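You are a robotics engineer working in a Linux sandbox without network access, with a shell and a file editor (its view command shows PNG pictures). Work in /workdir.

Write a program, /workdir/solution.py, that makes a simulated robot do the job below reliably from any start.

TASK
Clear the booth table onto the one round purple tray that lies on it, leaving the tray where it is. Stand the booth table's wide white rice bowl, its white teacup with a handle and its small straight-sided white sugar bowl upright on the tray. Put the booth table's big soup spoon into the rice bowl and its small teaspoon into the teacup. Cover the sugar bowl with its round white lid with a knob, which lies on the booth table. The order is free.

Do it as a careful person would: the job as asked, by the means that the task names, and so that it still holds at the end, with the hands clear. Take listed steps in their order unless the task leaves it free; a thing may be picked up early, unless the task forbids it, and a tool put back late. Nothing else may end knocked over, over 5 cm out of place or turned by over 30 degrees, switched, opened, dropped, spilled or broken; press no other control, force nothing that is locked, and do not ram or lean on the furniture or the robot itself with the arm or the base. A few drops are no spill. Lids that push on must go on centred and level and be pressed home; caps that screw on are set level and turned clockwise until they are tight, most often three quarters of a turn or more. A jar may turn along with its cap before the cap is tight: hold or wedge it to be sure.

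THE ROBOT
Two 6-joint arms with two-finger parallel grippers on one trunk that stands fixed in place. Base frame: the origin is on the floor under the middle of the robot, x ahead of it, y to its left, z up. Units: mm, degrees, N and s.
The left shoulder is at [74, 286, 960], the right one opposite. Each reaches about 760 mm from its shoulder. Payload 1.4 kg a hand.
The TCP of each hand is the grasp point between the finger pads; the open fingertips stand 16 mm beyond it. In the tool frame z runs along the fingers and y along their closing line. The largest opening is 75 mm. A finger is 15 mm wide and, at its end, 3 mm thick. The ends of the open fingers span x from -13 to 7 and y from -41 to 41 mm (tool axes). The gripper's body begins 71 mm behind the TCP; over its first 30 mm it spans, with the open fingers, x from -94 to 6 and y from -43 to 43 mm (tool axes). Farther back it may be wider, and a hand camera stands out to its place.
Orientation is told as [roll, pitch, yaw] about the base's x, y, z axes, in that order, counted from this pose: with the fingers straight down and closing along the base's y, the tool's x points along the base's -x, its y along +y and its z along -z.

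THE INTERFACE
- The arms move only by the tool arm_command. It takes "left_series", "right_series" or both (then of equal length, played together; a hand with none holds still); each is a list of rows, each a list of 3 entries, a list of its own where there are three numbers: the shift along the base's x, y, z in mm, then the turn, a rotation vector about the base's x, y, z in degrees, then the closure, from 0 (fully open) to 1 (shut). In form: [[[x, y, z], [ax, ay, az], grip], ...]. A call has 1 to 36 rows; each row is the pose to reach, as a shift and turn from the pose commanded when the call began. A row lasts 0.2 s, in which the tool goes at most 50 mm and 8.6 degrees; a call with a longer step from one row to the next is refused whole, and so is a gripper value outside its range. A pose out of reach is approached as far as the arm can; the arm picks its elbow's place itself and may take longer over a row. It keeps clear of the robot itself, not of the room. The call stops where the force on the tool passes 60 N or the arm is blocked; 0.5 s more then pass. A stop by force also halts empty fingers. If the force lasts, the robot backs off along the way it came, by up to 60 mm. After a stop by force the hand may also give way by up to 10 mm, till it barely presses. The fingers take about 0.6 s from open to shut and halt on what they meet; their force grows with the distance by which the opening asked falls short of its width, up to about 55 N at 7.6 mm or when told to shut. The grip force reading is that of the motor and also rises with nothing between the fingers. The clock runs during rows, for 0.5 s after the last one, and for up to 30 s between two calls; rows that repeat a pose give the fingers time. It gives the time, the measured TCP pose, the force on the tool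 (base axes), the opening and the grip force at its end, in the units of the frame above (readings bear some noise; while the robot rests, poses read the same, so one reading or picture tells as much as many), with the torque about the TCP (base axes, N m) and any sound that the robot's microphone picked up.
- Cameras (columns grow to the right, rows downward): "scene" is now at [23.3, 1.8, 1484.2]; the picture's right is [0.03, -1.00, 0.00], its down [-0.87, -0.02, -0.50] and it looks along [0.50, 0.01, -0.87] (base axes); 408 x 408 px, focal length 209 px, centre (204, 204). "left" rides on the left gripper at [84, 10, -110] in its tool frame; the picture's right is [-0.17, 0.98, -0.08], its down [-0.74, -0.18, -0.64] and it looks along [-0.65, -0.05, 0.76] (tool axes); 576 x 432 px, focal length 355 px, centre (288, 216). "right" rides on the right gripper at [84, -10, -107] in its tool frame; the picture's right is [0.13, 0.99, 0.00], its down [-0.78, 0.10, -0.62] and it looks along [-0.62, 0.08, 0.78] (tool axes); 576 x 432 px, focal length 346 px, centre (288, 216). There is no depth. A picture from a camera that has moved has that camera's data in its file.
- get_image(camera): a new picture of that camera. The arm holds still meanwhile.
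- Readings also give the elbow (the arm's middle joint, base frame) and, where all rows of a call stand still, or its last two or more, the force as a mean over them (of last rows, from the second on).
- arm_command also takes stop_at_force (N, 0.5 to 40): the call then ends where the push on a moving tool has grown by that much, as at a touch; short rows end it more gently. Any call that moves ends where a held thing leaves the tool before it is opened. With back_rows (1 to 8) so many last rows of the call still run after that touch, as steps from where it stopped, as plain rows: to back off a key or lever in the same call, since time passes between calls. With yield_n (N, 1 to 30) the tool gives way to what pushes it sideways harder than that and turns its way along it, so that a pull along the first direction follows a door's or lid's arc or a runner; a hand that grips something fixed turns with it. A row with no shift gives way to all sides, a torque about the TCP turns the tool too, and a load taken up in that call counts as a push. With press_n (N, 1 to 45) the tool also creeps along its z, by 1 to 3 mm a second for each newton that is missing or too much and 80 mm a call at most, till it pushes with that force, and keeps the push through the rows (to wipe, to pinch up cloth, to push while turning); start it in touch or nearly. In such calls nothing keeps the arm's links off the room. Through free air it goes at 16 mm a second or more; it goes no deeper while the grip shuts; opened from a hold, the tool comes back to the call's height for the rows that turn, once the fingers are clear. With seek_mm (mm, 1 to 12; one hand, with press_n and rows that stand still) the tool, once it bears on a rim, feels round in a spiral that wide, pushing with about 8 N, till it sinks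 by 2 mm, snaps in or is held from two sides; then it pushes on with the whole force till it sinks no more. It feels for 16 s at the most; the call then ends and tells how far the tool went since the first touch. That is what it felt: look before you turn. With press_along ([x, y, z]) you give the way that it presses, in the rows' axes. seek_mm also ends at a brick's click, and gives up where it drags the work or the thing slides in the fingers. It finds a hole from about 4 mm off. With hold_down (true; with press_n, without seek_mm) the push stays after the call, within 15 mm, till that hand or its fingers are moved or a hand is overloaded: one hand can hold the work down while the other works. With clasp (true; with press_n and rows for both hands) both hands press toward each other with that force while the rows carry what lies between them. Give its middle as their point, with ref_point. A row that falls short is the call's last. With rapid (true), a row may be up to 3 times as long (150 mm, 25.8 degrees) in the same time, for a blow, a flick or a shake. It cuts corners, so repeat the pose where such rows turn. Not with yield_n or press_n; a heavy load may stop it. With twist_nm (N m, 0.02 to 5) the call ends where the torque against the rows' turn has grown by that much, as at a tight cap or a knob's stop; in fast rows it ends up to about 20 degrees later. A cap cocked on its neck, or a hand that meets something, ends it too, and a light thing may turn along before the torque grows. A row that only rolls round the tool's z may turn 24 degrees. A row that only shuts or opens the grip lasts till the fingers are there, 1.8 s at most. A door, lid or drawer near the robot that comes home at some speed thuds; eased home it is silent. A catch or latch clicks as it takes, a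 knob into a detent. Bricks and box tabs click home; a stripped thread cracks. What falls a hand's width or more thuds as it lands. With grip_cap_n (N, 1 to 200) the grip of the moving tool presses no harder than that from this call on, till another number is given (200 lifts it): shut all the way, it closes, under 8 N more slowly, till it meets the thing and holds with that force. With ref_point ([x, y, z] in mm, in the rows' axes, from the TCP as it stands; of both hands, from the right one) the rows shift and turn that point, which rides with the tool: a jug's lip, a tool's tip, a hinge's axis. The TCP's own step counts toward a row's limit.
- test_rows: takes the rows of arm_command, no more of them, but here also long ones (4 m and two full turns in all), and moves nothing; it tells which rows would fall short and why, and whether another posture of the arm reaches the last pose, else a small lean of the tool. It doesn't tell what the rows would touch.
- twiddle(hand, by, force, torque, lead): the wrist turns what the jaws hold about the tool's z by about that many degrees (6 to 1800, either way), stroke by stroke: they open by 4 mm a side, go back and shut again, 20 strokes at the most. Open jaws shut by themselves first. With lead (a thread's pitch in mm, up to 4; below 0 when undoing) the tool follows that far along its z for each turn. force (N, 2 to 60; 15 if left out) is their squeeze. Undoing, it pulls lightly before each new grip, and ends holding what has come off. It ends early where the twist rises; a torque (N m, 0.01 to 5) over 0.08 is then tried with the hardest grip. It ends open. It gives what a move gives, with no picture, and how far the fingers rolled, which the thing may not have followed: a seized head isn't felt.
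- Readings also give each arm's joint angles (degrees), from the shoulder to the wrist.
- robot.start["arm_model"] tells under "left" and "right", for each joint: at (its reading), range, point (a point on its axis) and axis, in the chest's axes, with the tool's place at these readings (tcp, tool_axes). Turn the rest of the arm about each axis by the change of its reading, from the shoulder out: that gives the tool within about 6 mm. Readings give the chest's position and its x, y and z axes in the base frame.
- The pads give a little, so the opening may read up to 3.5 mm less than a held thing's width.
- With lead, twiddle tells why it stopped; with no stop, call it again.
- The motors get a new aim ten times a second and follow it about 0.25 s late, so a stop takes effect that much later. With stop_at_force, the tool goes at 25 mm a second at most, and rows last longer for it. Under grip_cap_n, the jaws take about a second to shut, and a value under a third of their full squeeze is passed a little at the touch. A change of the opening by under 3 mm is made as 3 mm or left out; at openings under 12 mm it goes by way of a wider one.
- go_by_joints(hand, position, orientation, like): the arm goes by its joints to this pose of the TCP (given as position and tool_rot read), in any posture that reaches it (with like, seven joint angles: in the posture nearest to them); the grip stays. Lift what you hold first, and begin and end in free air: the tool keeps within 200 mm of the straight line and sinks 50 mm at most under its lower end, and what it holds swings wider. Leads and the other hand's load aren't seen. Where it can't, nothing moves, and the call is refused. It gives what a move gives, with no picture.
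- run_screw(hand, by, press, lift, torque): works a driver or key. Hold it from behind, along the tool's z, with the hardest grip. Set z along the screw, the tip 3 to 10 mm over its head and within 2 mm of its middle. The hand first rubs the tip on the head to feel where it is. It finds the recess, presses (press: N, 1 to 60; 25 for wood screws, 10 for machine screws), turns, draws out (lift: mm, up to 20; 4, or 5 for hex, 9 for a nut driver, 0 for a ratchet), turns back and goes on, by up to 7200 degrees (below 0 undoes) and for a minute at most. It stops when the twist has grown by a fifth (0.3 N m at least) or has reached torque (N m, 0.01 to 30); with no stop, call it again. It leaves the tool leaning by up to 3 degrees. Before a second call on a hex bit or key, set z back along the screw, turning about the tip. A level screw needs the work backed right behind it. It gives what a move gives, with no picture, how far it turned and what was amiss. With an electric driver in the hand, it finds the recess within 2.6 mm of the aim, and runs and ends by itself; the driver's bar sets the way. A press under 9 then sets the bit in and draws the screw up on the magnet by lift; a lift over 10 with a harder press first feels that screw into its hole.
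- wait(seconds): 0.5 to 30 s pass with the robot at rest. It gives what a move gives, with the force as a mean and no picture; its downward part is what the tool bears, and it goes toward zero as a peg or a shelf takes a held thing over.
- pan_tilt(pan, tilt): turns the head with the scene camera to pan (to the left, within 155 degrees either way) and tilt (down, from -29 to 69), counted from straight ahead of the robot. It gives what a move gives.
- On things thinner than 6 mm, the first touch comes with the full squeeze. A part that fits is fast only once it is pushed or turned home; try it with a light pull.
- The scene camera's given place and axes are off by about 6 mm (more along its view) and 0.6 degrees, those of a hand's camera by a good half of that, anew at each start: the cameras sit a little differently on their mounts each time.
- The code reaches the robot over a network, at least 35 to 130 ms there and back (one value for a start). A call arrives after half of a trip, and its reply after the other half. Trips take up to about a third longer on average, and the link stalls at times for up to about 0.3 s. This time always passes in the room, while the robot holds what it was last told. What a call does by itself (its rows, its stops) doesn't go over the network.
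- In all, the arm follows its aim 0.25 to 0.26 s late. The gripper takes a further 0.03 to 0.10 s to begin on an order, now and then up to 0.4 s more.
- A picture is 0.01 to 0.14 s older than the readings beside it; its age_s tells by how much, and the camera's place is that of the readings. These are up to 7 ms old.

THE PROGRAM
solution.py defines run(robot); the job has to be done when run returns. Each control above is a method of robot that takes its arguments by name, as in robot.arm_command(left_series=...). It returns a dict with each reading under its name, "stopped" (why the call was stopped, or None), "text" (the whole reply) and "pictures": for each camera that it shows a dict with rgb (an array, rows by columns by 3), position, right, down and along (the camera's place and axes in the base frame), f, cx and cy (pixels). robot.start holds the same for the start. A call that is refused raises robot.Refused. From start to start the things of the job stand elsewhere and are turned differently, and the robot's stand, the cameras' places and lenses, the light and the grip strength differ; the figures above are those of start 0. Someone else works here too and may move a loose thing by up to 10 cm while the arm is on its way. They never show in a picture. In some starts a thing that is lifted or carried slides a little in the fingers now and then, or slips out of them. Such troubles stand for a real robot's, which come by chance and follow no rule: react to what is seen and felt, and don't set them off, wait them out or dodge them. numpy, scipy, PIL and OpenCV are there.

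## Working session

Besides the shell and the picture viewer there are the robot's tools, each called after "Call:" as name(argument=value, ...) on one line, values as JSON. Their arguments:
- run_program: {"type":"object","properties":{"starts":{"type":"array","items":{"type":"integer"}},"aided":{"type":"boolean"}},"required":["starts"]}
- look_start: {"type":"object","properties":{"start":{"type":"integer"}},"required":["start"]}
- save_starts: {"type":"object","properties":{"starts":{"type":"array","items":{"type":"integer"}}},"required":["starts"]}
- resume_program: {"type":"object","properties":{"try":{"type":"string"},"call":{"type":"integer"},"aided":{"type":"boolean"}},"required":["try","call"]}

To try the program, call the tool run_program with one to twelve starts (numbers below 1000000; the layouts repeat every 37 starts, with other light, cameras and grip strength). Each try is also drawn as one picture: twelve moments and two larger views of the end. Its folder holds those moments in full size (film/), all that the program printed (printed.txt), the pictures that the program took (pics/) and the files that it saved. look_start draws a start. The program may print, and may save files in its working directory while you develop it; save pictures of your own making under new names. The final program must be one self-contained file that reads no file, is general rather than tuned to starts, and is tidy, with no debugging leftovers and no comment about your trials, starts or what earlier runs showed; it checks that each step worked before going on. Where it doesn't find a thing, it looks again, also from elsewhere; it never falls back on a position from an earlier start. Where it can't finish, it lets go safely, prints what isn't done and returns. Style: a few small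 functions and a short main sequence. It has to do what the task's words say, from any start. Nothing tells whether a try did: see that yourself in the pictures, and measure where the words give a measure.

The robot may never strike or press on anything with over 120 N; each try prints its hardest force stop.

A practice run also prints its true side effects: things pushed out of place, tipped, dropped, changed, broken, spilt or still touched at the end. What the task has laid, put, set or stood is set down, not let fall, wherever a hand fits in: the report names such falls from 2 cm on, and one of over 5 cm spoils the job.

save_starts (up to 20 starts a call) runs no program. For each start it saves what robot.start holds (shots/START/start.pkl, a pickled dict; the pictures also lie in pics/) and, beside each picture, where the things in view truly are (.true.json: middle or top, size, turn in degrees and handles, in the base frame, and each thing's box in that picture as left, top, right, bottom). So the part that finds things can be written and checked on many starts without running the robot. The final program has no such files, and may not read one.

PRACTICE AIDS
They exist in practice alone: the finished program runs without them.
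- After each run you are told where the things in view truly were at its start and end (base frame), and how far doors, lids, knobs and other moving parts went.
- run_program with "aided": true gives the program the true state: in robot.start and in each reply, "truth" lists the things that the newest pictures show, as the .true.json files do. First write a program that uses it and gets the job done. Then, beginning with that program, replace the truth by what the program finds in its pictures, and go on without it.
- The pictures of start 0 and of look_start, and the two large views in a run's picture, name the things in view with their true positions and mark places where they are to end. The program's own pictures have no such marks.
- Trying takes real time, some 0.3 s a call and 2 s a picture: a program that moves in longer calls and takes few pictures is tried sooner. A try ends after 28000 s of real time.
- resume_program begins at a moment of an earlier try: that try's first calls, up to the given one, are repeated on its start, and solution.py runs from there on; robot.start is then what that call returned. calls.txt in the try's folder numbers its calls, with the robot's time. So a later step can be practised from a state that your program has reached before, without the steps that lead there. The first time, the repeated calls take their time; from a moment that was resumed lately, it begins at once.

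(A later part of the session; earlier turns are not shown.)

Call:
run_program(starts=[134,135,136,137,148,149,150,151,152,153,154,155], aided=true)

```text
start 134: the program ran to its end; ended at 948 s after 344 calls; force stops 0; side effects: used spoon was dropped, not set down; used soup spoon was let fall 7 cm into its place; picture: runs/027_start134/film.png
truly, at the start (base frame, mm): used rice bowl middle [468.0, 70.0, 790.0], turned 112.0 degrees; tray top [763.0, -92.0, 764.0], turned -153.0 degrees; used teacup middle [339.0, -45.0, 791.0], turned 127.0 degrees; sugar bowl middle [489.0, -245.0, 792.0], turned -55.0 degrees; sugar bowl lid middle [596.0, -356.0, 778.0], turned 39.0 degrees; used soup spoon middle [531.0, 188.0, 769.0], turned -9.0 degrees; teaspoon middle [282.0, 104.0, 767.0], turned 176.0 degrees
truly, at the end (base frame, mm): used rice bowl middle [682.0, 11.0, 794.0], turned 116.0 degrees; tray top [763.0, -92.0, 764.0], turned -153.0 degrees; used teacup middle [730.0, -201.0, 795.0], turned 66.0 degrees; sugar bowl middle [632.0, -127.0, 796.0], turned -55.0 degrees; sugar bowl lid middle [632.0, -128.0, 840.0], turned 22.0 degrees; used soup spoon middle [700.0, 63.0, 819.0], turned -94.0 degrees; teaspoon middle [610.0, -68.0, 780.0], turned -174.0 degrees; serving tray middle [763.0, -92.0, 774.0], turned -153.0 degrees
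51 Trouble: dropped on purpose rice bowl
138 Trouble: dropped on purpose lid
180    lid gape 0.5 score 0.70 [ 0.9  2.1 -0.8] [ 0. -1. 44.]
201 Trouble: dropped on purpose teaspoon
246 Trouble: the teaspoon is nowhere to be seen
280 Trouble: the teaspoon is not where it should be
294 Trouble: the teaspoon has moved
310 Trouble: the teaspoon has moved
336 Trouble: dropped on purpose soup spoon
Not done: the teaspoon is not in the teacup.
real 1586s

start 135: the program ran to its end; ended at 994 s after 377 calls; force stops 0; side effects: none; picture: runs/027_start135/film.png
truly, at the start (base frame, mm): used rice bowl middle [474.0, -250.0, 784.0], turned -81.0 degrees; tray top [777.0, -115.0, 758.0], turned 38.0 degrees; used teacup middle [304.0, -66.0, 785.0], turned 108.0 degrees; sugar bowl middle [457.0, 27.0, 787.0], turned -59.0 degrees; sugar bowl lid middle [619.0, -365.0, 773.0], turned 41.0 degrees; used soup spoon middle [607.0, 168.0, 763.0], turned 34.0 degrees; teaspoon middle [404.0, 155.0, 761.0], turned 144.0 degrees
truly, at the end (base frame, mm): used rice bowl middle [772.0, -226.0, 788.0], turned -86.0 degrees; tray top [777.0, -115.0, 758.0], turned 38.0 degrees; used teacup middle [698.0, -12.0, 789.0], turned 58.0 degrees; sugar bowl middle [652.0, -139.0, 791.0], turned -62.0 degrees; sugar bowl lid middle [653.0, -140.0, 834.0], turned 14.0 degrees; used soup spoon middle [758.0, -270.0, 816.0], turned 71.0 degrees; teaspoon middle [592.0, -1.0, 761.0], turned 68.0 degrees
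14 Trouble: the sugar bowl is not where it should be
135 Trouble: dropped on purpose lid
175    lid gape 1.6 score 0.72 [ 2.4  1.3 -0.3] [ 1. -1. 43.]
198 Trouble: dropped on purpose teaspoon
252 Trouble: the teaspoon is nowhere to be seen
299 Trouble: the teaspoon is nowhere to be seen
323 Trouble: dropped on purpose soup spoon
Not done: the teaspoon is not in the teacup.
real 1601s

start 136: the program ran to its end; ended at 744 s after 341 calls; force stops 0; side effects: none; picture: runs/027_start136/film.png
truly, at the start (base frame, mm): used rice bowl middle [523.0, -177.0, 789.0], turned 110.0 degrees; tray top [791.0, -78.0, 763.0], turned 131.0 degrees; used teacup middle [478.0, 80.0, 790.0], turned -24.0 degrees; sugar bowl middle [381.0, 8.0, 792.0], turned 39.0 degrees; sugar bowl lid middle [605.0, -337.0, 778.0], turned 39.0 degrees; used soup spoon middle [493.0, 211.0, 768.0], turned -37.0 degrees; teaspoon middle [391.0, 146.0, 766.0], turned 29.0 degrees; ordering sticker middle [605.0, -367.0, 759.0], turned -46.0 degrees
truly, at the end (base frame, mm): used rice bowl middle [771.0, 26.0, 793.0], turned 116.0 degrees; tray top [791.0, -78.0, 763.0], turned 131.0 degrees; used teacup middle [756.0, -201.0, 794.0], turned -32.0 degrees; sugar bowl middle [666.0, -98.0, 796.0], turned 41.0 degrees; sugar bowl lid middle [667.0, -99.0, 839.0], turned 87.0 degrees; used soup spoon middle [739.0, 60.0, 821.0], turned -44.0 degrees; teaspoon middle [756.0, -165.0, 817.0], turned -105.0 degrees; serving tray middle [791.0, -78.0, 773.0], turned 131.0 degrees
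122 Trouble: dropped on purpose lid
164    lid gape 1.0 score 0.71 [ 1.1  0.1 -0.9] [ 1. -1. 43.]
191 Trouble: dropped on purpose teaspoon
291 Trouble: dropped on purpose soup spoon
333 Trouble: the soup spoon is not where it should be
real 1078s

start 137: the program ran to its end; ended at 873 s after 365 calls; force stops 0; side effects: used spoon was dropped, not set down; used soup spoon was let fall 7 cm into its place; picture: runs/027_start137/film.png
truly, at the start (base frame, mm): used rice bowl middle [500.0, -197.0, 783.0], turned 36.0 degrees; used teacup middle [300.0, -200.0, 784.0], turned 151.0 degrees; sugar bowl middle [271.0, -443.0, 785.0], turned -14.0 degrees; sugar bowl lid middle [274.0, -612.0, 771.0], turned 0.0 degrees; used soup spoon middle [680.0, -215.0, 762.0], turned 84.0 degrees; teaspoon middle [419.0, 39.0, 760.0], turned -42.0 degrees; ordering sticker middle [256.0, -636.0, 753.0], turned -84.0 degrees
truly, at the end (base frame, mm): used rice bowl middle [474.0, -642.0, 787.0], turned 17.0 degrees; tray top [585.0, -575.0, 757.0], turned 76.0 degrees; used teacup middle [636.0, -451.0, 788.0], turned -109.0 degrees; sugar bowl middle [494.0, -475.0, 789.0], turned -13.0 degrees; sugar bowl lid middle [494.0, -476.0, 833.0], turned -2.0 degrees; used soup spoon middle [565.0, -373.0, 778.0], turned 110.0 degrees; teaspoon middle [666.0, -458.0, 811.0], turned 146.0 degrees
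21 Trouble: dropped on purpose sugar bowl
  !! 102 ['stopped in row 4 (right hand): the held thing left the tool; the commanded pose is now the measured one']
103    stayed [-0.1  0.4  0.1]
103 Trouble: the right arm stopped: stopped in row 4 (right hand): the held thing left the tool; the commanded pose is now the measured one
160 Trouble: dropped on purpose lid
198    lid gape 2.2 score 0.70 [ 1.2 -1.1  1. ] [ 0. -1. 44.]
221 Trouble: dropped on purpose teaspoon
285 Trouble: dropped on purpose soup spoon
301 Trouble: the soup spoon has moved
313 Trouble: the soup spoon is not where it should be
329 Trouble: the soup spoon is not where it should be
359 Trouble: the soup spoon is nowhere to be seen
Not done: the soup spoon is not in the rice bowl.
real 1328s

start 148: the program ran to its end; ended at 664 s after 304 calls; force stops 0; side effects: used spoon was dropped, not set down; used soup spoon was let fall 7 cm into its place; picture: runs/027_start148/film.png
truly, at the start (base frame, mm): used rice bowl middle [500.0, -204.0, 779.0], turned -30.0 degrees; tray top [746.0, -49.0, 753.0], turned 61.0 degrees; used teacup middle [350.0, -115.0, 780.0], turned 103.0 degrees; sugar bowl middle [444.0, 28.0, 782.0], turned 61.0 degrees; sugar bowl lid middle [596.0, -339.0, 768.0], turned 43.0 degrees; used soup spoon middle [543.0, 274.0, 759.0], turned -132.0 degrees; teaspoon middle [264.0, 190.0, 757.0], turned -174.0 degrees; ordering sticker middle [599.0, -369.0, 750.0], turned -42.0 degrees
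truly, at the end (base frame, mm): used rice bowl middle [729.0, 72.0, 783.0], turned -11.0 degrees; tray top [746.0, -49.0, 753.0], turned 61.0 degrees; used teacup middle [631.0, 2.0, 784.0], turned 74.0 degrees; sugar bowl middle [653.0, -132.0, 786.0], turned 35.0 degrees; sugar bowl lid middle [654.0, -132.0, 829.0], turned 2.0 degrees; used soup spoon middle [718.0, 25.0, 807.0], turned 83.0 degrees; teaspoon middle [647.0, -35.0, 808.0], turned 124.0 degrees; serving tray middle [746.0, -49.0, 764.0], turned 61.0 degrees; food waste sticker middle [1043.0, 15.0, 750.0], turned -47.0 degrees
43 Trouble: the sugar bowl is not where it should be
65 Trouble: dropped on purpose sugar bowl
155 Trouble: dropped on purpose lid
201    lid gape 2.9 score 0.73 [3.8 0.4 1.4] [ 1.  0. 43.]
224 Trouble: dropped on purpose teaspoon
296 Trouble: dropped on purpose soup spoon
real 1024s

start 149: the program ran to its end; ended at 1322 s after 472 calls; force stops 0; side effects: used cup was dropped, not set down; used bowl was dropped, not set down; used rice bowl was let fall 6 cm into its place; used teacup was let fall 13 cm into its place; picture: runs/027_start149/film.png
truly, at the start (base frame, mm): used rice bowl middle [481.0, 14.0, 785.0], turned 119.0 degrees; tray top [726.0, -125.0, 759.0], turned 48.0 degrees; used teacup middle [370.0, -56.0, 786.0], turned 161.0 degrees; sugar bowl middle [474.0, -261.0, 787.0], turned -34.0 degrees; sugar bowl lid middle [582.0, -373.0, 773.0], turned 39.0 degrees; used soup spoon middle [438.0, 205.0, 764.0], turned -5.0 degrees; teaspoon middle [204.0, 51.0, 762.0], turned 5.0 degrees; ordering sticker middle [583.0, -404.0, 755.0], turned -46.0 degrees
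truly, at the end (base frame, mm): used rice bowl middle [597.0, -61.0, 789.0], turned 83.0 degrees; tray top [726.0, -125.0, 759.0], turned 48.0 degrees; used teacup middle [650.0, -229.0, 836.0], turned 122.0 degrees; sugar bowl middle [658.0, -241.0, 791.0], turned -36.0 degrees; sugar bowl lid middle [582.0, -373.0, 773.0], turned 39.0 degrees; used soup spoon middle [438.0, 205.0, 764.0], turned -5.0 degrees; teaspoon middle [262.0, 67.0, 762.0], turned -92.0 degrees; ordering sticker middle [583.0, -404.0, 755.0], turned -46.0 degrees; serving tray middle [726.0, -125.0, 769.0], turned 48.0 degrees
56 Trouble: dropped on purpose rice bowl
  !! 78 ['heard: thud']
79 Trouble: dropped on purpose teacup
112 Trouble: the sugar bowl is nowhere to be seen
141 Trouble: no hand can move the sugar bowl
159 Trouble: the teacup is not where it should be
196 Trouble: the sugar bowl is nowhere to be seen
221 Trouble: dropped on purpose teaspoon
248 Trouble: the fingers did not meet the table at the teaspoon
258 Trouble: the teacup is not where it should be
268 Trouble: the teacup is not where it should be
296 Trouble: the fingers did not meet the table at the teaspoon
322 Trouble: the fingers did not meet the table at the teaspoon
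349 Trouble: the fingers did not meet the table at the teaspoon
376 Trouble: the fingers did not meet the table at the teaspoon
422 Trouble: the soup spoon is nowhere to be seen
464 Trouble: the soup spoon is nowhere to be seen
Not done: the sugar bowl is not on the tray.
Not done: the lid is not on the sugar bowl.
Not done: the teaspoon is not in the teacup.
Not done: the soup spoon is not in the rice bowl.
real 2271s

start 150: the program ran to its end; ended at 849 s after 387 calls; force stops 0; side effects: none; picture: runs/027_start150/film.png
truly, at the start (base frame, mm): used rice bowl middle [496.0, -242.0, 782.0], turned 135.0 degrees; tray top [772.0, -111.0, 756.0], turned 21.0 degrees; used teacup middle [342.0, -109.0, 783.0], turned -46.0 degrees; sugar bowl middle [411.0, 6.0, 785.0], turned 30.0 degrees; sugar bowl lid middle [599.0, -382.0, 771.0], turned 39.0 degrees; used soup spoon middle [606.0, 233.0, 761.0], turned 64.0 degrees; teaspoon middle [198.0, 188.0, 759.0], turned 153.0 degrees
truly, at the end (base frame, mm): used rice bowl middle [708.0, -5.0, 786.0], turned 165.0 degrees; tray top [773.0, -112.0, 756.0], turned 21.0 degrees; used teacup middle [723.0, -241.0, 787.0], turned -159.0 degrees; sugar bowl middle [651.0, -136.0, 789.0], turned 32.0 degrees; sugar bowl lid middle [651.0, -137.0, 832.0], turned -23.0 degrees; used soup spoon middle [746.0, 206.0, 761.0], turned 64.0 degrees; bamboo caddy middle [-42.0, 823.0, 772.0], turned 39.0 degrees
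50 Trouble: dropped on purpose rice bowl
141 Trouble: dropped on purpose lid
182    lid gape 2.2 score 0.73 [-0.5 -0.7  0.4] [ 0. -1. 43.]
210 Trouble: dropped on purpose teaspoon
227 Trouble: the soup spoon is not where it should be
255 Trouble: the fingers missed the soup spoon
276 Trouble: the fingers missed the soup spoon
299 Trouble: the fingers missed the soup spoon
319 Trouble: the fingers missed the soup spoon
338 Trouble: the fingers missed the soup spoon
356 Trouble: the fingers missed the soup spoon
381 Trouble: the fingers missed the soup spoon
Not done: the soup spoon is not in the rice bowl.
real 1386s

start 151: the program ran to its end; ended at 960 s after 388 calls; force stops 0; side effects: sugar lid was dropped, not set down; used spoon was dropped, not set down; used soup spoon was let fall 10 cm into its place; picture: runs/027_start151/film.png
truly, at the start (base frame, mm): used rice bowl middle [431.0, 197.0, 790.0], turned 12.0 degrees; tray top [753.0, 6.0, 764.0], turned 53.0 degrees; used teacup middle [329.0, 55.0, 791.0], turned 5.0 degrees; sugar bowl middle [524.0, -163.0, 792.0], turned -126.0 degrees; sugar bowl lid middle [636.0, -262.0, 778.0], turned 48.0 degrees; used soup spoon middle [504.0, 328.0, 769.0], turned 32.0 degrees; teaspoon middle [260.0, 193.0, 767.0], turned 17.0 degrees
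truly, at the end (base frame, mm): used rice bowl middle [677.0, 118.0, 794.0], turned 27.0 degrees; tray top [753.0, 6.0, 764.0], turned 53.0 degrees; used teacup middle [720.0, -127.0, 795.0], turned -17.0 degrees; sugar bowl middle [635.0, -21.0, 796.0], turned -123.0 degrees; sugar bowl lid middle [545.0, -63.0, 795.0], turned 24.0 degrees; used soup spoon middle [593.0, 148.0, 769.0], turned 52.0 degrees; teaspoon middle [721.0, -95.0, 818.0], turned -111.0 degrees
  !! 52 ["left hand out of reach, approached as far as the arm can: row 1 (row 1: the arm can't take that pose from this posture; short by 0.0 mm and 3.0 degrees)"]
53    stayed [0.2 0.1 0. ]
53 Trouble: the left arm stopped: it fell short
138 Trouble: dropped on purpose lid
178 Trouble: the lid is nowhere to be seen
221 Trouble: the lid is nowhere to be seen
245 Trouble: dropped on purpose teaspoon
308 Trouble: dropped on purpose soup spoon
344 Trouble: the soup spoon is nowhere to be seen
382 Trouble: the soup spoon is nowhere to be seen
Not done: the lid is not on the sugar bowl.
Not done: the soup spoon is not in the rice bowl.
real 1389s

start 152: the program ran to its end; ended at 698 s after 324 calls; force stops 0; side effects: used spoon was dropped, not set down; used soup spoon was let fall 8 cm into its place; picture: runs/027_start152/film.png
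truly, at the start (base frame, mm): used rice bowl middle [426.0, -157.0, 770.0], turned 37.0 degrees; tray top [727.0, -4.0, 744.0], turned 34.0 degrees; used teacup middle [277.0, 53.0, 771.0], turned -179.0 degrees; sugar bowl middle [377.0, 170.0, 773.0], turned 1.0 degrees; sugar bowl lid middle [594.0, -280.0, 759.0], turned 46.0 degrees; used soup spoon middle [591.0, 307.0, 749.0], turned -103.0 degrees; teaspoon middle [224.0, 247.0, 747.0], turned -146.0 degrees; ordering sticker middle [599.0, -309.0, 740.0], turned -38.0 degrees
truly, at the end (base frame, mm): used rice bowl middle [675.0, 108.0, 774.0], turned 43.0 degrees; tray top [727.0, -4.0, 744.0], turned 34.0 degrees; used teacup middle [592.0, -10.0, 775.0], turned -122.0 degrees; sugar bowl middle [649.0, -99.0, 777.0], turned -1.0 degrees; sugar bowl lid middle [650.0, -99.0, 820.0], turned -27.0 degrees; used soup spoon middle [699.0, 150.0, 797.0], turned -120.0 degrees; teaspoon middle [624.0, -18.0, 799.0], turned 144.0 degrees; serving tray middle [727.0, -4.0, 754.0], turned 34.0 degrees; ordering sticker middle [599.0, -309.0, 740.0], turned -38.0 degrees
21 Trouble: dropped on purpose teacup
74 Trouble: dropped on purpose sugar bowl
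97 Trouble: dropped on purpose rice bowl
189 Trouble: dropped on purpose lid
230    lid gape 3.1 score 0.73 [-0.6 -0.2  1.1] [ 1.  0. 43.]
253 Trouble: dropped on purpose teaspoon
316 Trouble: dropped on purpose soup spoon
real 1162s

start 153: the program ran to its end; ended at 1090 s after 393 calls; force stops 0; side effects: used spoon was dropped, not set down; used soup spoon was let fall 10 cm into its place; picture: runs/027_start153/film.png
truly, at the start (base frame, mm): used rice bowl middle [451.0, -177.0, 775.0], turned -30.0 degrees; tray top [699.0, -25.0, 749.0], turned 43.0 degrees; used teacup middle [315.0, -88.0, 776.0], turned -102.0 degrees; sugar bowl middle [480.0, 162.0, 777.0], turned 38.0 degrees; sugar bowl lid middle [541.0, -281.0, 763.0], turned 42.0 degrees; used soup spoon middle [346.0, 320.0, 754.0], turned 152.0 degrees; teaspoon middle [262.0, 151.0, 752.0], turned -60.0 degrees; ordering sticker middle [543.0, -312.0, 745.0], turned -43.0 degrees
truly, at the end (base frame, mm): used rice bowl middle [578.0, -25.0, 779.0], turned -17.0 degrees; tray top [700.0, -25.0, 749.0], turned 43.0 degrees; used teacup middle [665.0, 90.0, 780.0], turned -64.0 degrees; sugar bowl middle [672.0, -149.0, 781.0], turned 37.0 degrees; sugar bowl lid middle [673.0, -149.0, 825.0], turned 7.0 degrees; used soup spoon middle [533.0, 181.0, 754.0], turned 167.0 degrees; teaspoon middle [606.0, 129.0, 770.0], turned -113.0 degrees
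53 Trouble: dropped on purpose teacup
135 Trouble: dropped on purpose lid
185    lid gape 0.3 score 0.72 [ 2.1 -0.  -0.2] [ 1.  0. 44.]
208 Trouble: dropped on purpose teaspoon
251 Trouble: the teaspoon is nowhere to be seen
291 Trouble: the teaspoon is nowhere to be seen
317 Trouble: dropped on purpose soup spoon
352 Trouble: the soup spoon is nowhere to be seen
387 Trouble: the soup spoon is nowhere to be seen
Not done: the teaspoon is not in the teacup.
Not done: the soup spoon is not in the rice bowl.
real 1759s

start 154: the program ran to its end; ended at 797 s after 346 calls; force stops 0; side effects: sugar lid was dropped, not set down; picture: runs/027_start154/film.png
truly, at the start (base frame, mm): used rice bowl middle [392.0, -172.0, 771.0], turned 0.0 degrees; tray top [666.0, -11.0, 745.0], turned 52.0 degrees; used teacup middle [340.0, -59.0, 772.0], turned 38.0 degrees; sugar bowl middle [316.0, 105.0, 774.0], turned 149.0 degrees; sugar bowl lid middle [518.0, -284.0, 760.0], turned 43.0 degrees; used soup spoon middle [357.0, 298.0, 750.0], turned -67.0 degrees; teaspoon middle [223.0, 200.0, 748.0], turned 7.0 degrees; ordering sticker middle [521.0, -314.0, 741.0], turned -41.0 degrees
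truly, at the end (base frame, mm): used rice bowl middle [589.0, 94.0, 775.0], turned 46.0 degrees; tray top [666.0, -11.0, 745.0], turned 52.0 degrees; used teacup middle [684.0, -143.0, 776.0], turned -24.0 degrees; sugar bowl middle [561.0, -39.0, 778.0], turned 147.0 degrees; sugar bowl lid middle [396.0, -143.0, 761.0], turned -98.0 degrees; used soup spoon middle [614.0, 135.0, 799.0], turned -121.0 degrees; teaspoon middle [696.0, -117.0, 800.0], turned -140.0 degrees
73 Trouble: the teacup is not where it should be
  !! 129 ['heard: thud']
130 Trouble: dropped on purpose lid
171 Trouble: the lid is nowhere to be seen
187 Trouble: the lid is not where it should be
199 Trouble: the lid is not where it should be
211 Trouble: the lid is not where it should be
236 Trouble: dropped on purpose teaspoon
  !! 300 ['heard: thud']
301 Trouble: dropped on purpose soup spoon
Not done: the lid is not on the sugar bowl.
real 1132s

start 155: the program ran to its end; ended at 1076 s after 381 calls; force stops 0; side effects: used cup tipped; used cup was dropped, not set down; sugar lid was dropped, not set down; used bowl was dropped, not set down; used spoon was dropped, not set down; used rice bowl was let fall 5 cm into its place; picture: runs/027_start155/film.png
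truly, at the start (base frame, mm): used rice bowl middle [418.0, -265.0, 786.0], turned 38.0 degrees; tray top [703.0, -99.0, 760.0], turned 24.0 degrees; used teacup middle [435.0, 142.0, 787.0], turned 140.0 degrees; sugar bowl middle [315.0, -17.0, 789.0], turned 39.0 degrees; sugar bowl lid middle [527.0, -373.0, 775.0], turned 38.0 degrees; used soup spoon middle [599.0, 149.0, 765.0], turned 29.0 degrees; teaspoon middle [214.0, 74.0, 763.0], turned 30.0 degrees; ordering sticker middle [527.0, -404.0, 756.0], turned -46.0 degrees
truly, at the end (base frame, mm): used rice bowl middle [577.0, -77.0, 790.0], turned -7.0 degrees; tray top [704.0, -100.0, 760.0], turned 24.0 degrees; used teacup middle [317.0, 120.0, 787.0], turned 113.0 degrees; sugar bowl middle [636.0, -174.0, 793.0], turned 41.0 degrees; sugar bowl lid middle [577.0, -199.0, 789.0], turned 20.0 degrees; used soup spoon middle [545.0, 38.0, 781.0], turned -29.0 degrees; teaspoon middle [214.0, 74.0, 763.0], turned 30.0 degrees
53 Trouble: dropped on purpose teacup
88 Trouble: dropped on purpose rice bowl
137 Trouble: the teacup is nowhere to be seen
168 Trouble: the teacup is nowhere to be seen
191 Trouble: dropped on purpose lid
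203 Trouble: the lid is not where it should be
217 Trouble: the lid is not where it should be
231 Trouble: the lid is not where it should be
243 Trouble: the lid is not where it should be
257 Trouble: the lid is not where it should be
271 Trouble: the lid is not where it should be
285 Trouble: the lid is not where it should be
310 Trouble: dropped on purpose soup spoon
346 Trouble: the soup spoon is nowhere to be seen
375 Trouble: the soup spoon is nowhere to be seen
Not done: the teacup is not on the tray.
Not done: the lid is not on the sugar bowl.
Not done: the teaspoon is not in the teacup.
Not done: the soup spoon is not in the rice bowl.
real 1809s
```

```bash
cd /workdir && ls && wc -l src/*.py && cat build.sh && cat tr.sh && ls runs 2>/dev/null | tail
```

```text
base.py
build.sh
cases.pkl
e1.py
e18.py
e19.py
e2.py
e20.py
e21.py
e22.py
e23.py
e24.py
e25.py
e26.py
e27.py
e28.py
e29.py
e3.py
e30.py
e31.py
e4.py
e5.py
e6.py
e7.py
ed.py
kin.py
lab.py
mont.py
pics
probe.py
q.py
runs
s0.txt
s1.txt
shots
showlog.py
simplan.py
sl.py
solution.py
src
src_012
src_013
src_017
src_021
src_023
src_024
src_old
start0
t_bend.py
t_bend2.py
t_body.py
t_cal.py
t_cal2.py
t_ease.py
t_end.py
t_f0.py
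t_f1.py
t_f2.py
t_f3.py
t_far.py
t_fric.py
t_hand.py
t_hang.py
t_held.py
t_hide.py
t_id.py
t_in.py
t_knob.py
t_lag.py
t_lag2.py
t_lag3.py
t_lid.py
t_lid2.py
t_lidfp.py
t_load.py
t_load2.py
t_ly.py
t_ly2.py
t_ly3.py
t_ly4.py
t_marks.py
t_mem.py
t_pale.py
t_pick.py
t_prof.py
t_round.py
t_s2.py
t_scene.py
t_seat.py
t_seq.py
t_sf2.py
t_sfit.py
t_side.py
t_spoon.py
t_tilt.py
t_way.py
tr.sh
truth.py
v
vis.py
x_drop.py
x_tip.py
  238 src/a_head.py
  307 src/b_plan.py
  142 src/c_arm.py
  326 src/d_see.py
   59 src/dev.py
  468 src/e_job.py
 1540 total
cat src/{a_head,b_plan,d_see,c_arm,e_job,dev}.py $1 > solution.py && python3 -c "import runpy; runpy.run_path('solution.py')"
# tr.sh run from to [all]
awk -v a=$2 -v b=$3 -v all=$4 '{n=($1=="#")?$2:$1} n+0>=a && n+0<=b && ($1=="#" || (all && $2!="image"))' runs/$1/trace.txt | grep -v " mount " | cut -c1-190
027_start136
027_start137
027_start148
027_start149
027_start150
027_start151
027_start152
027_start153
027_start154
027_start155
```

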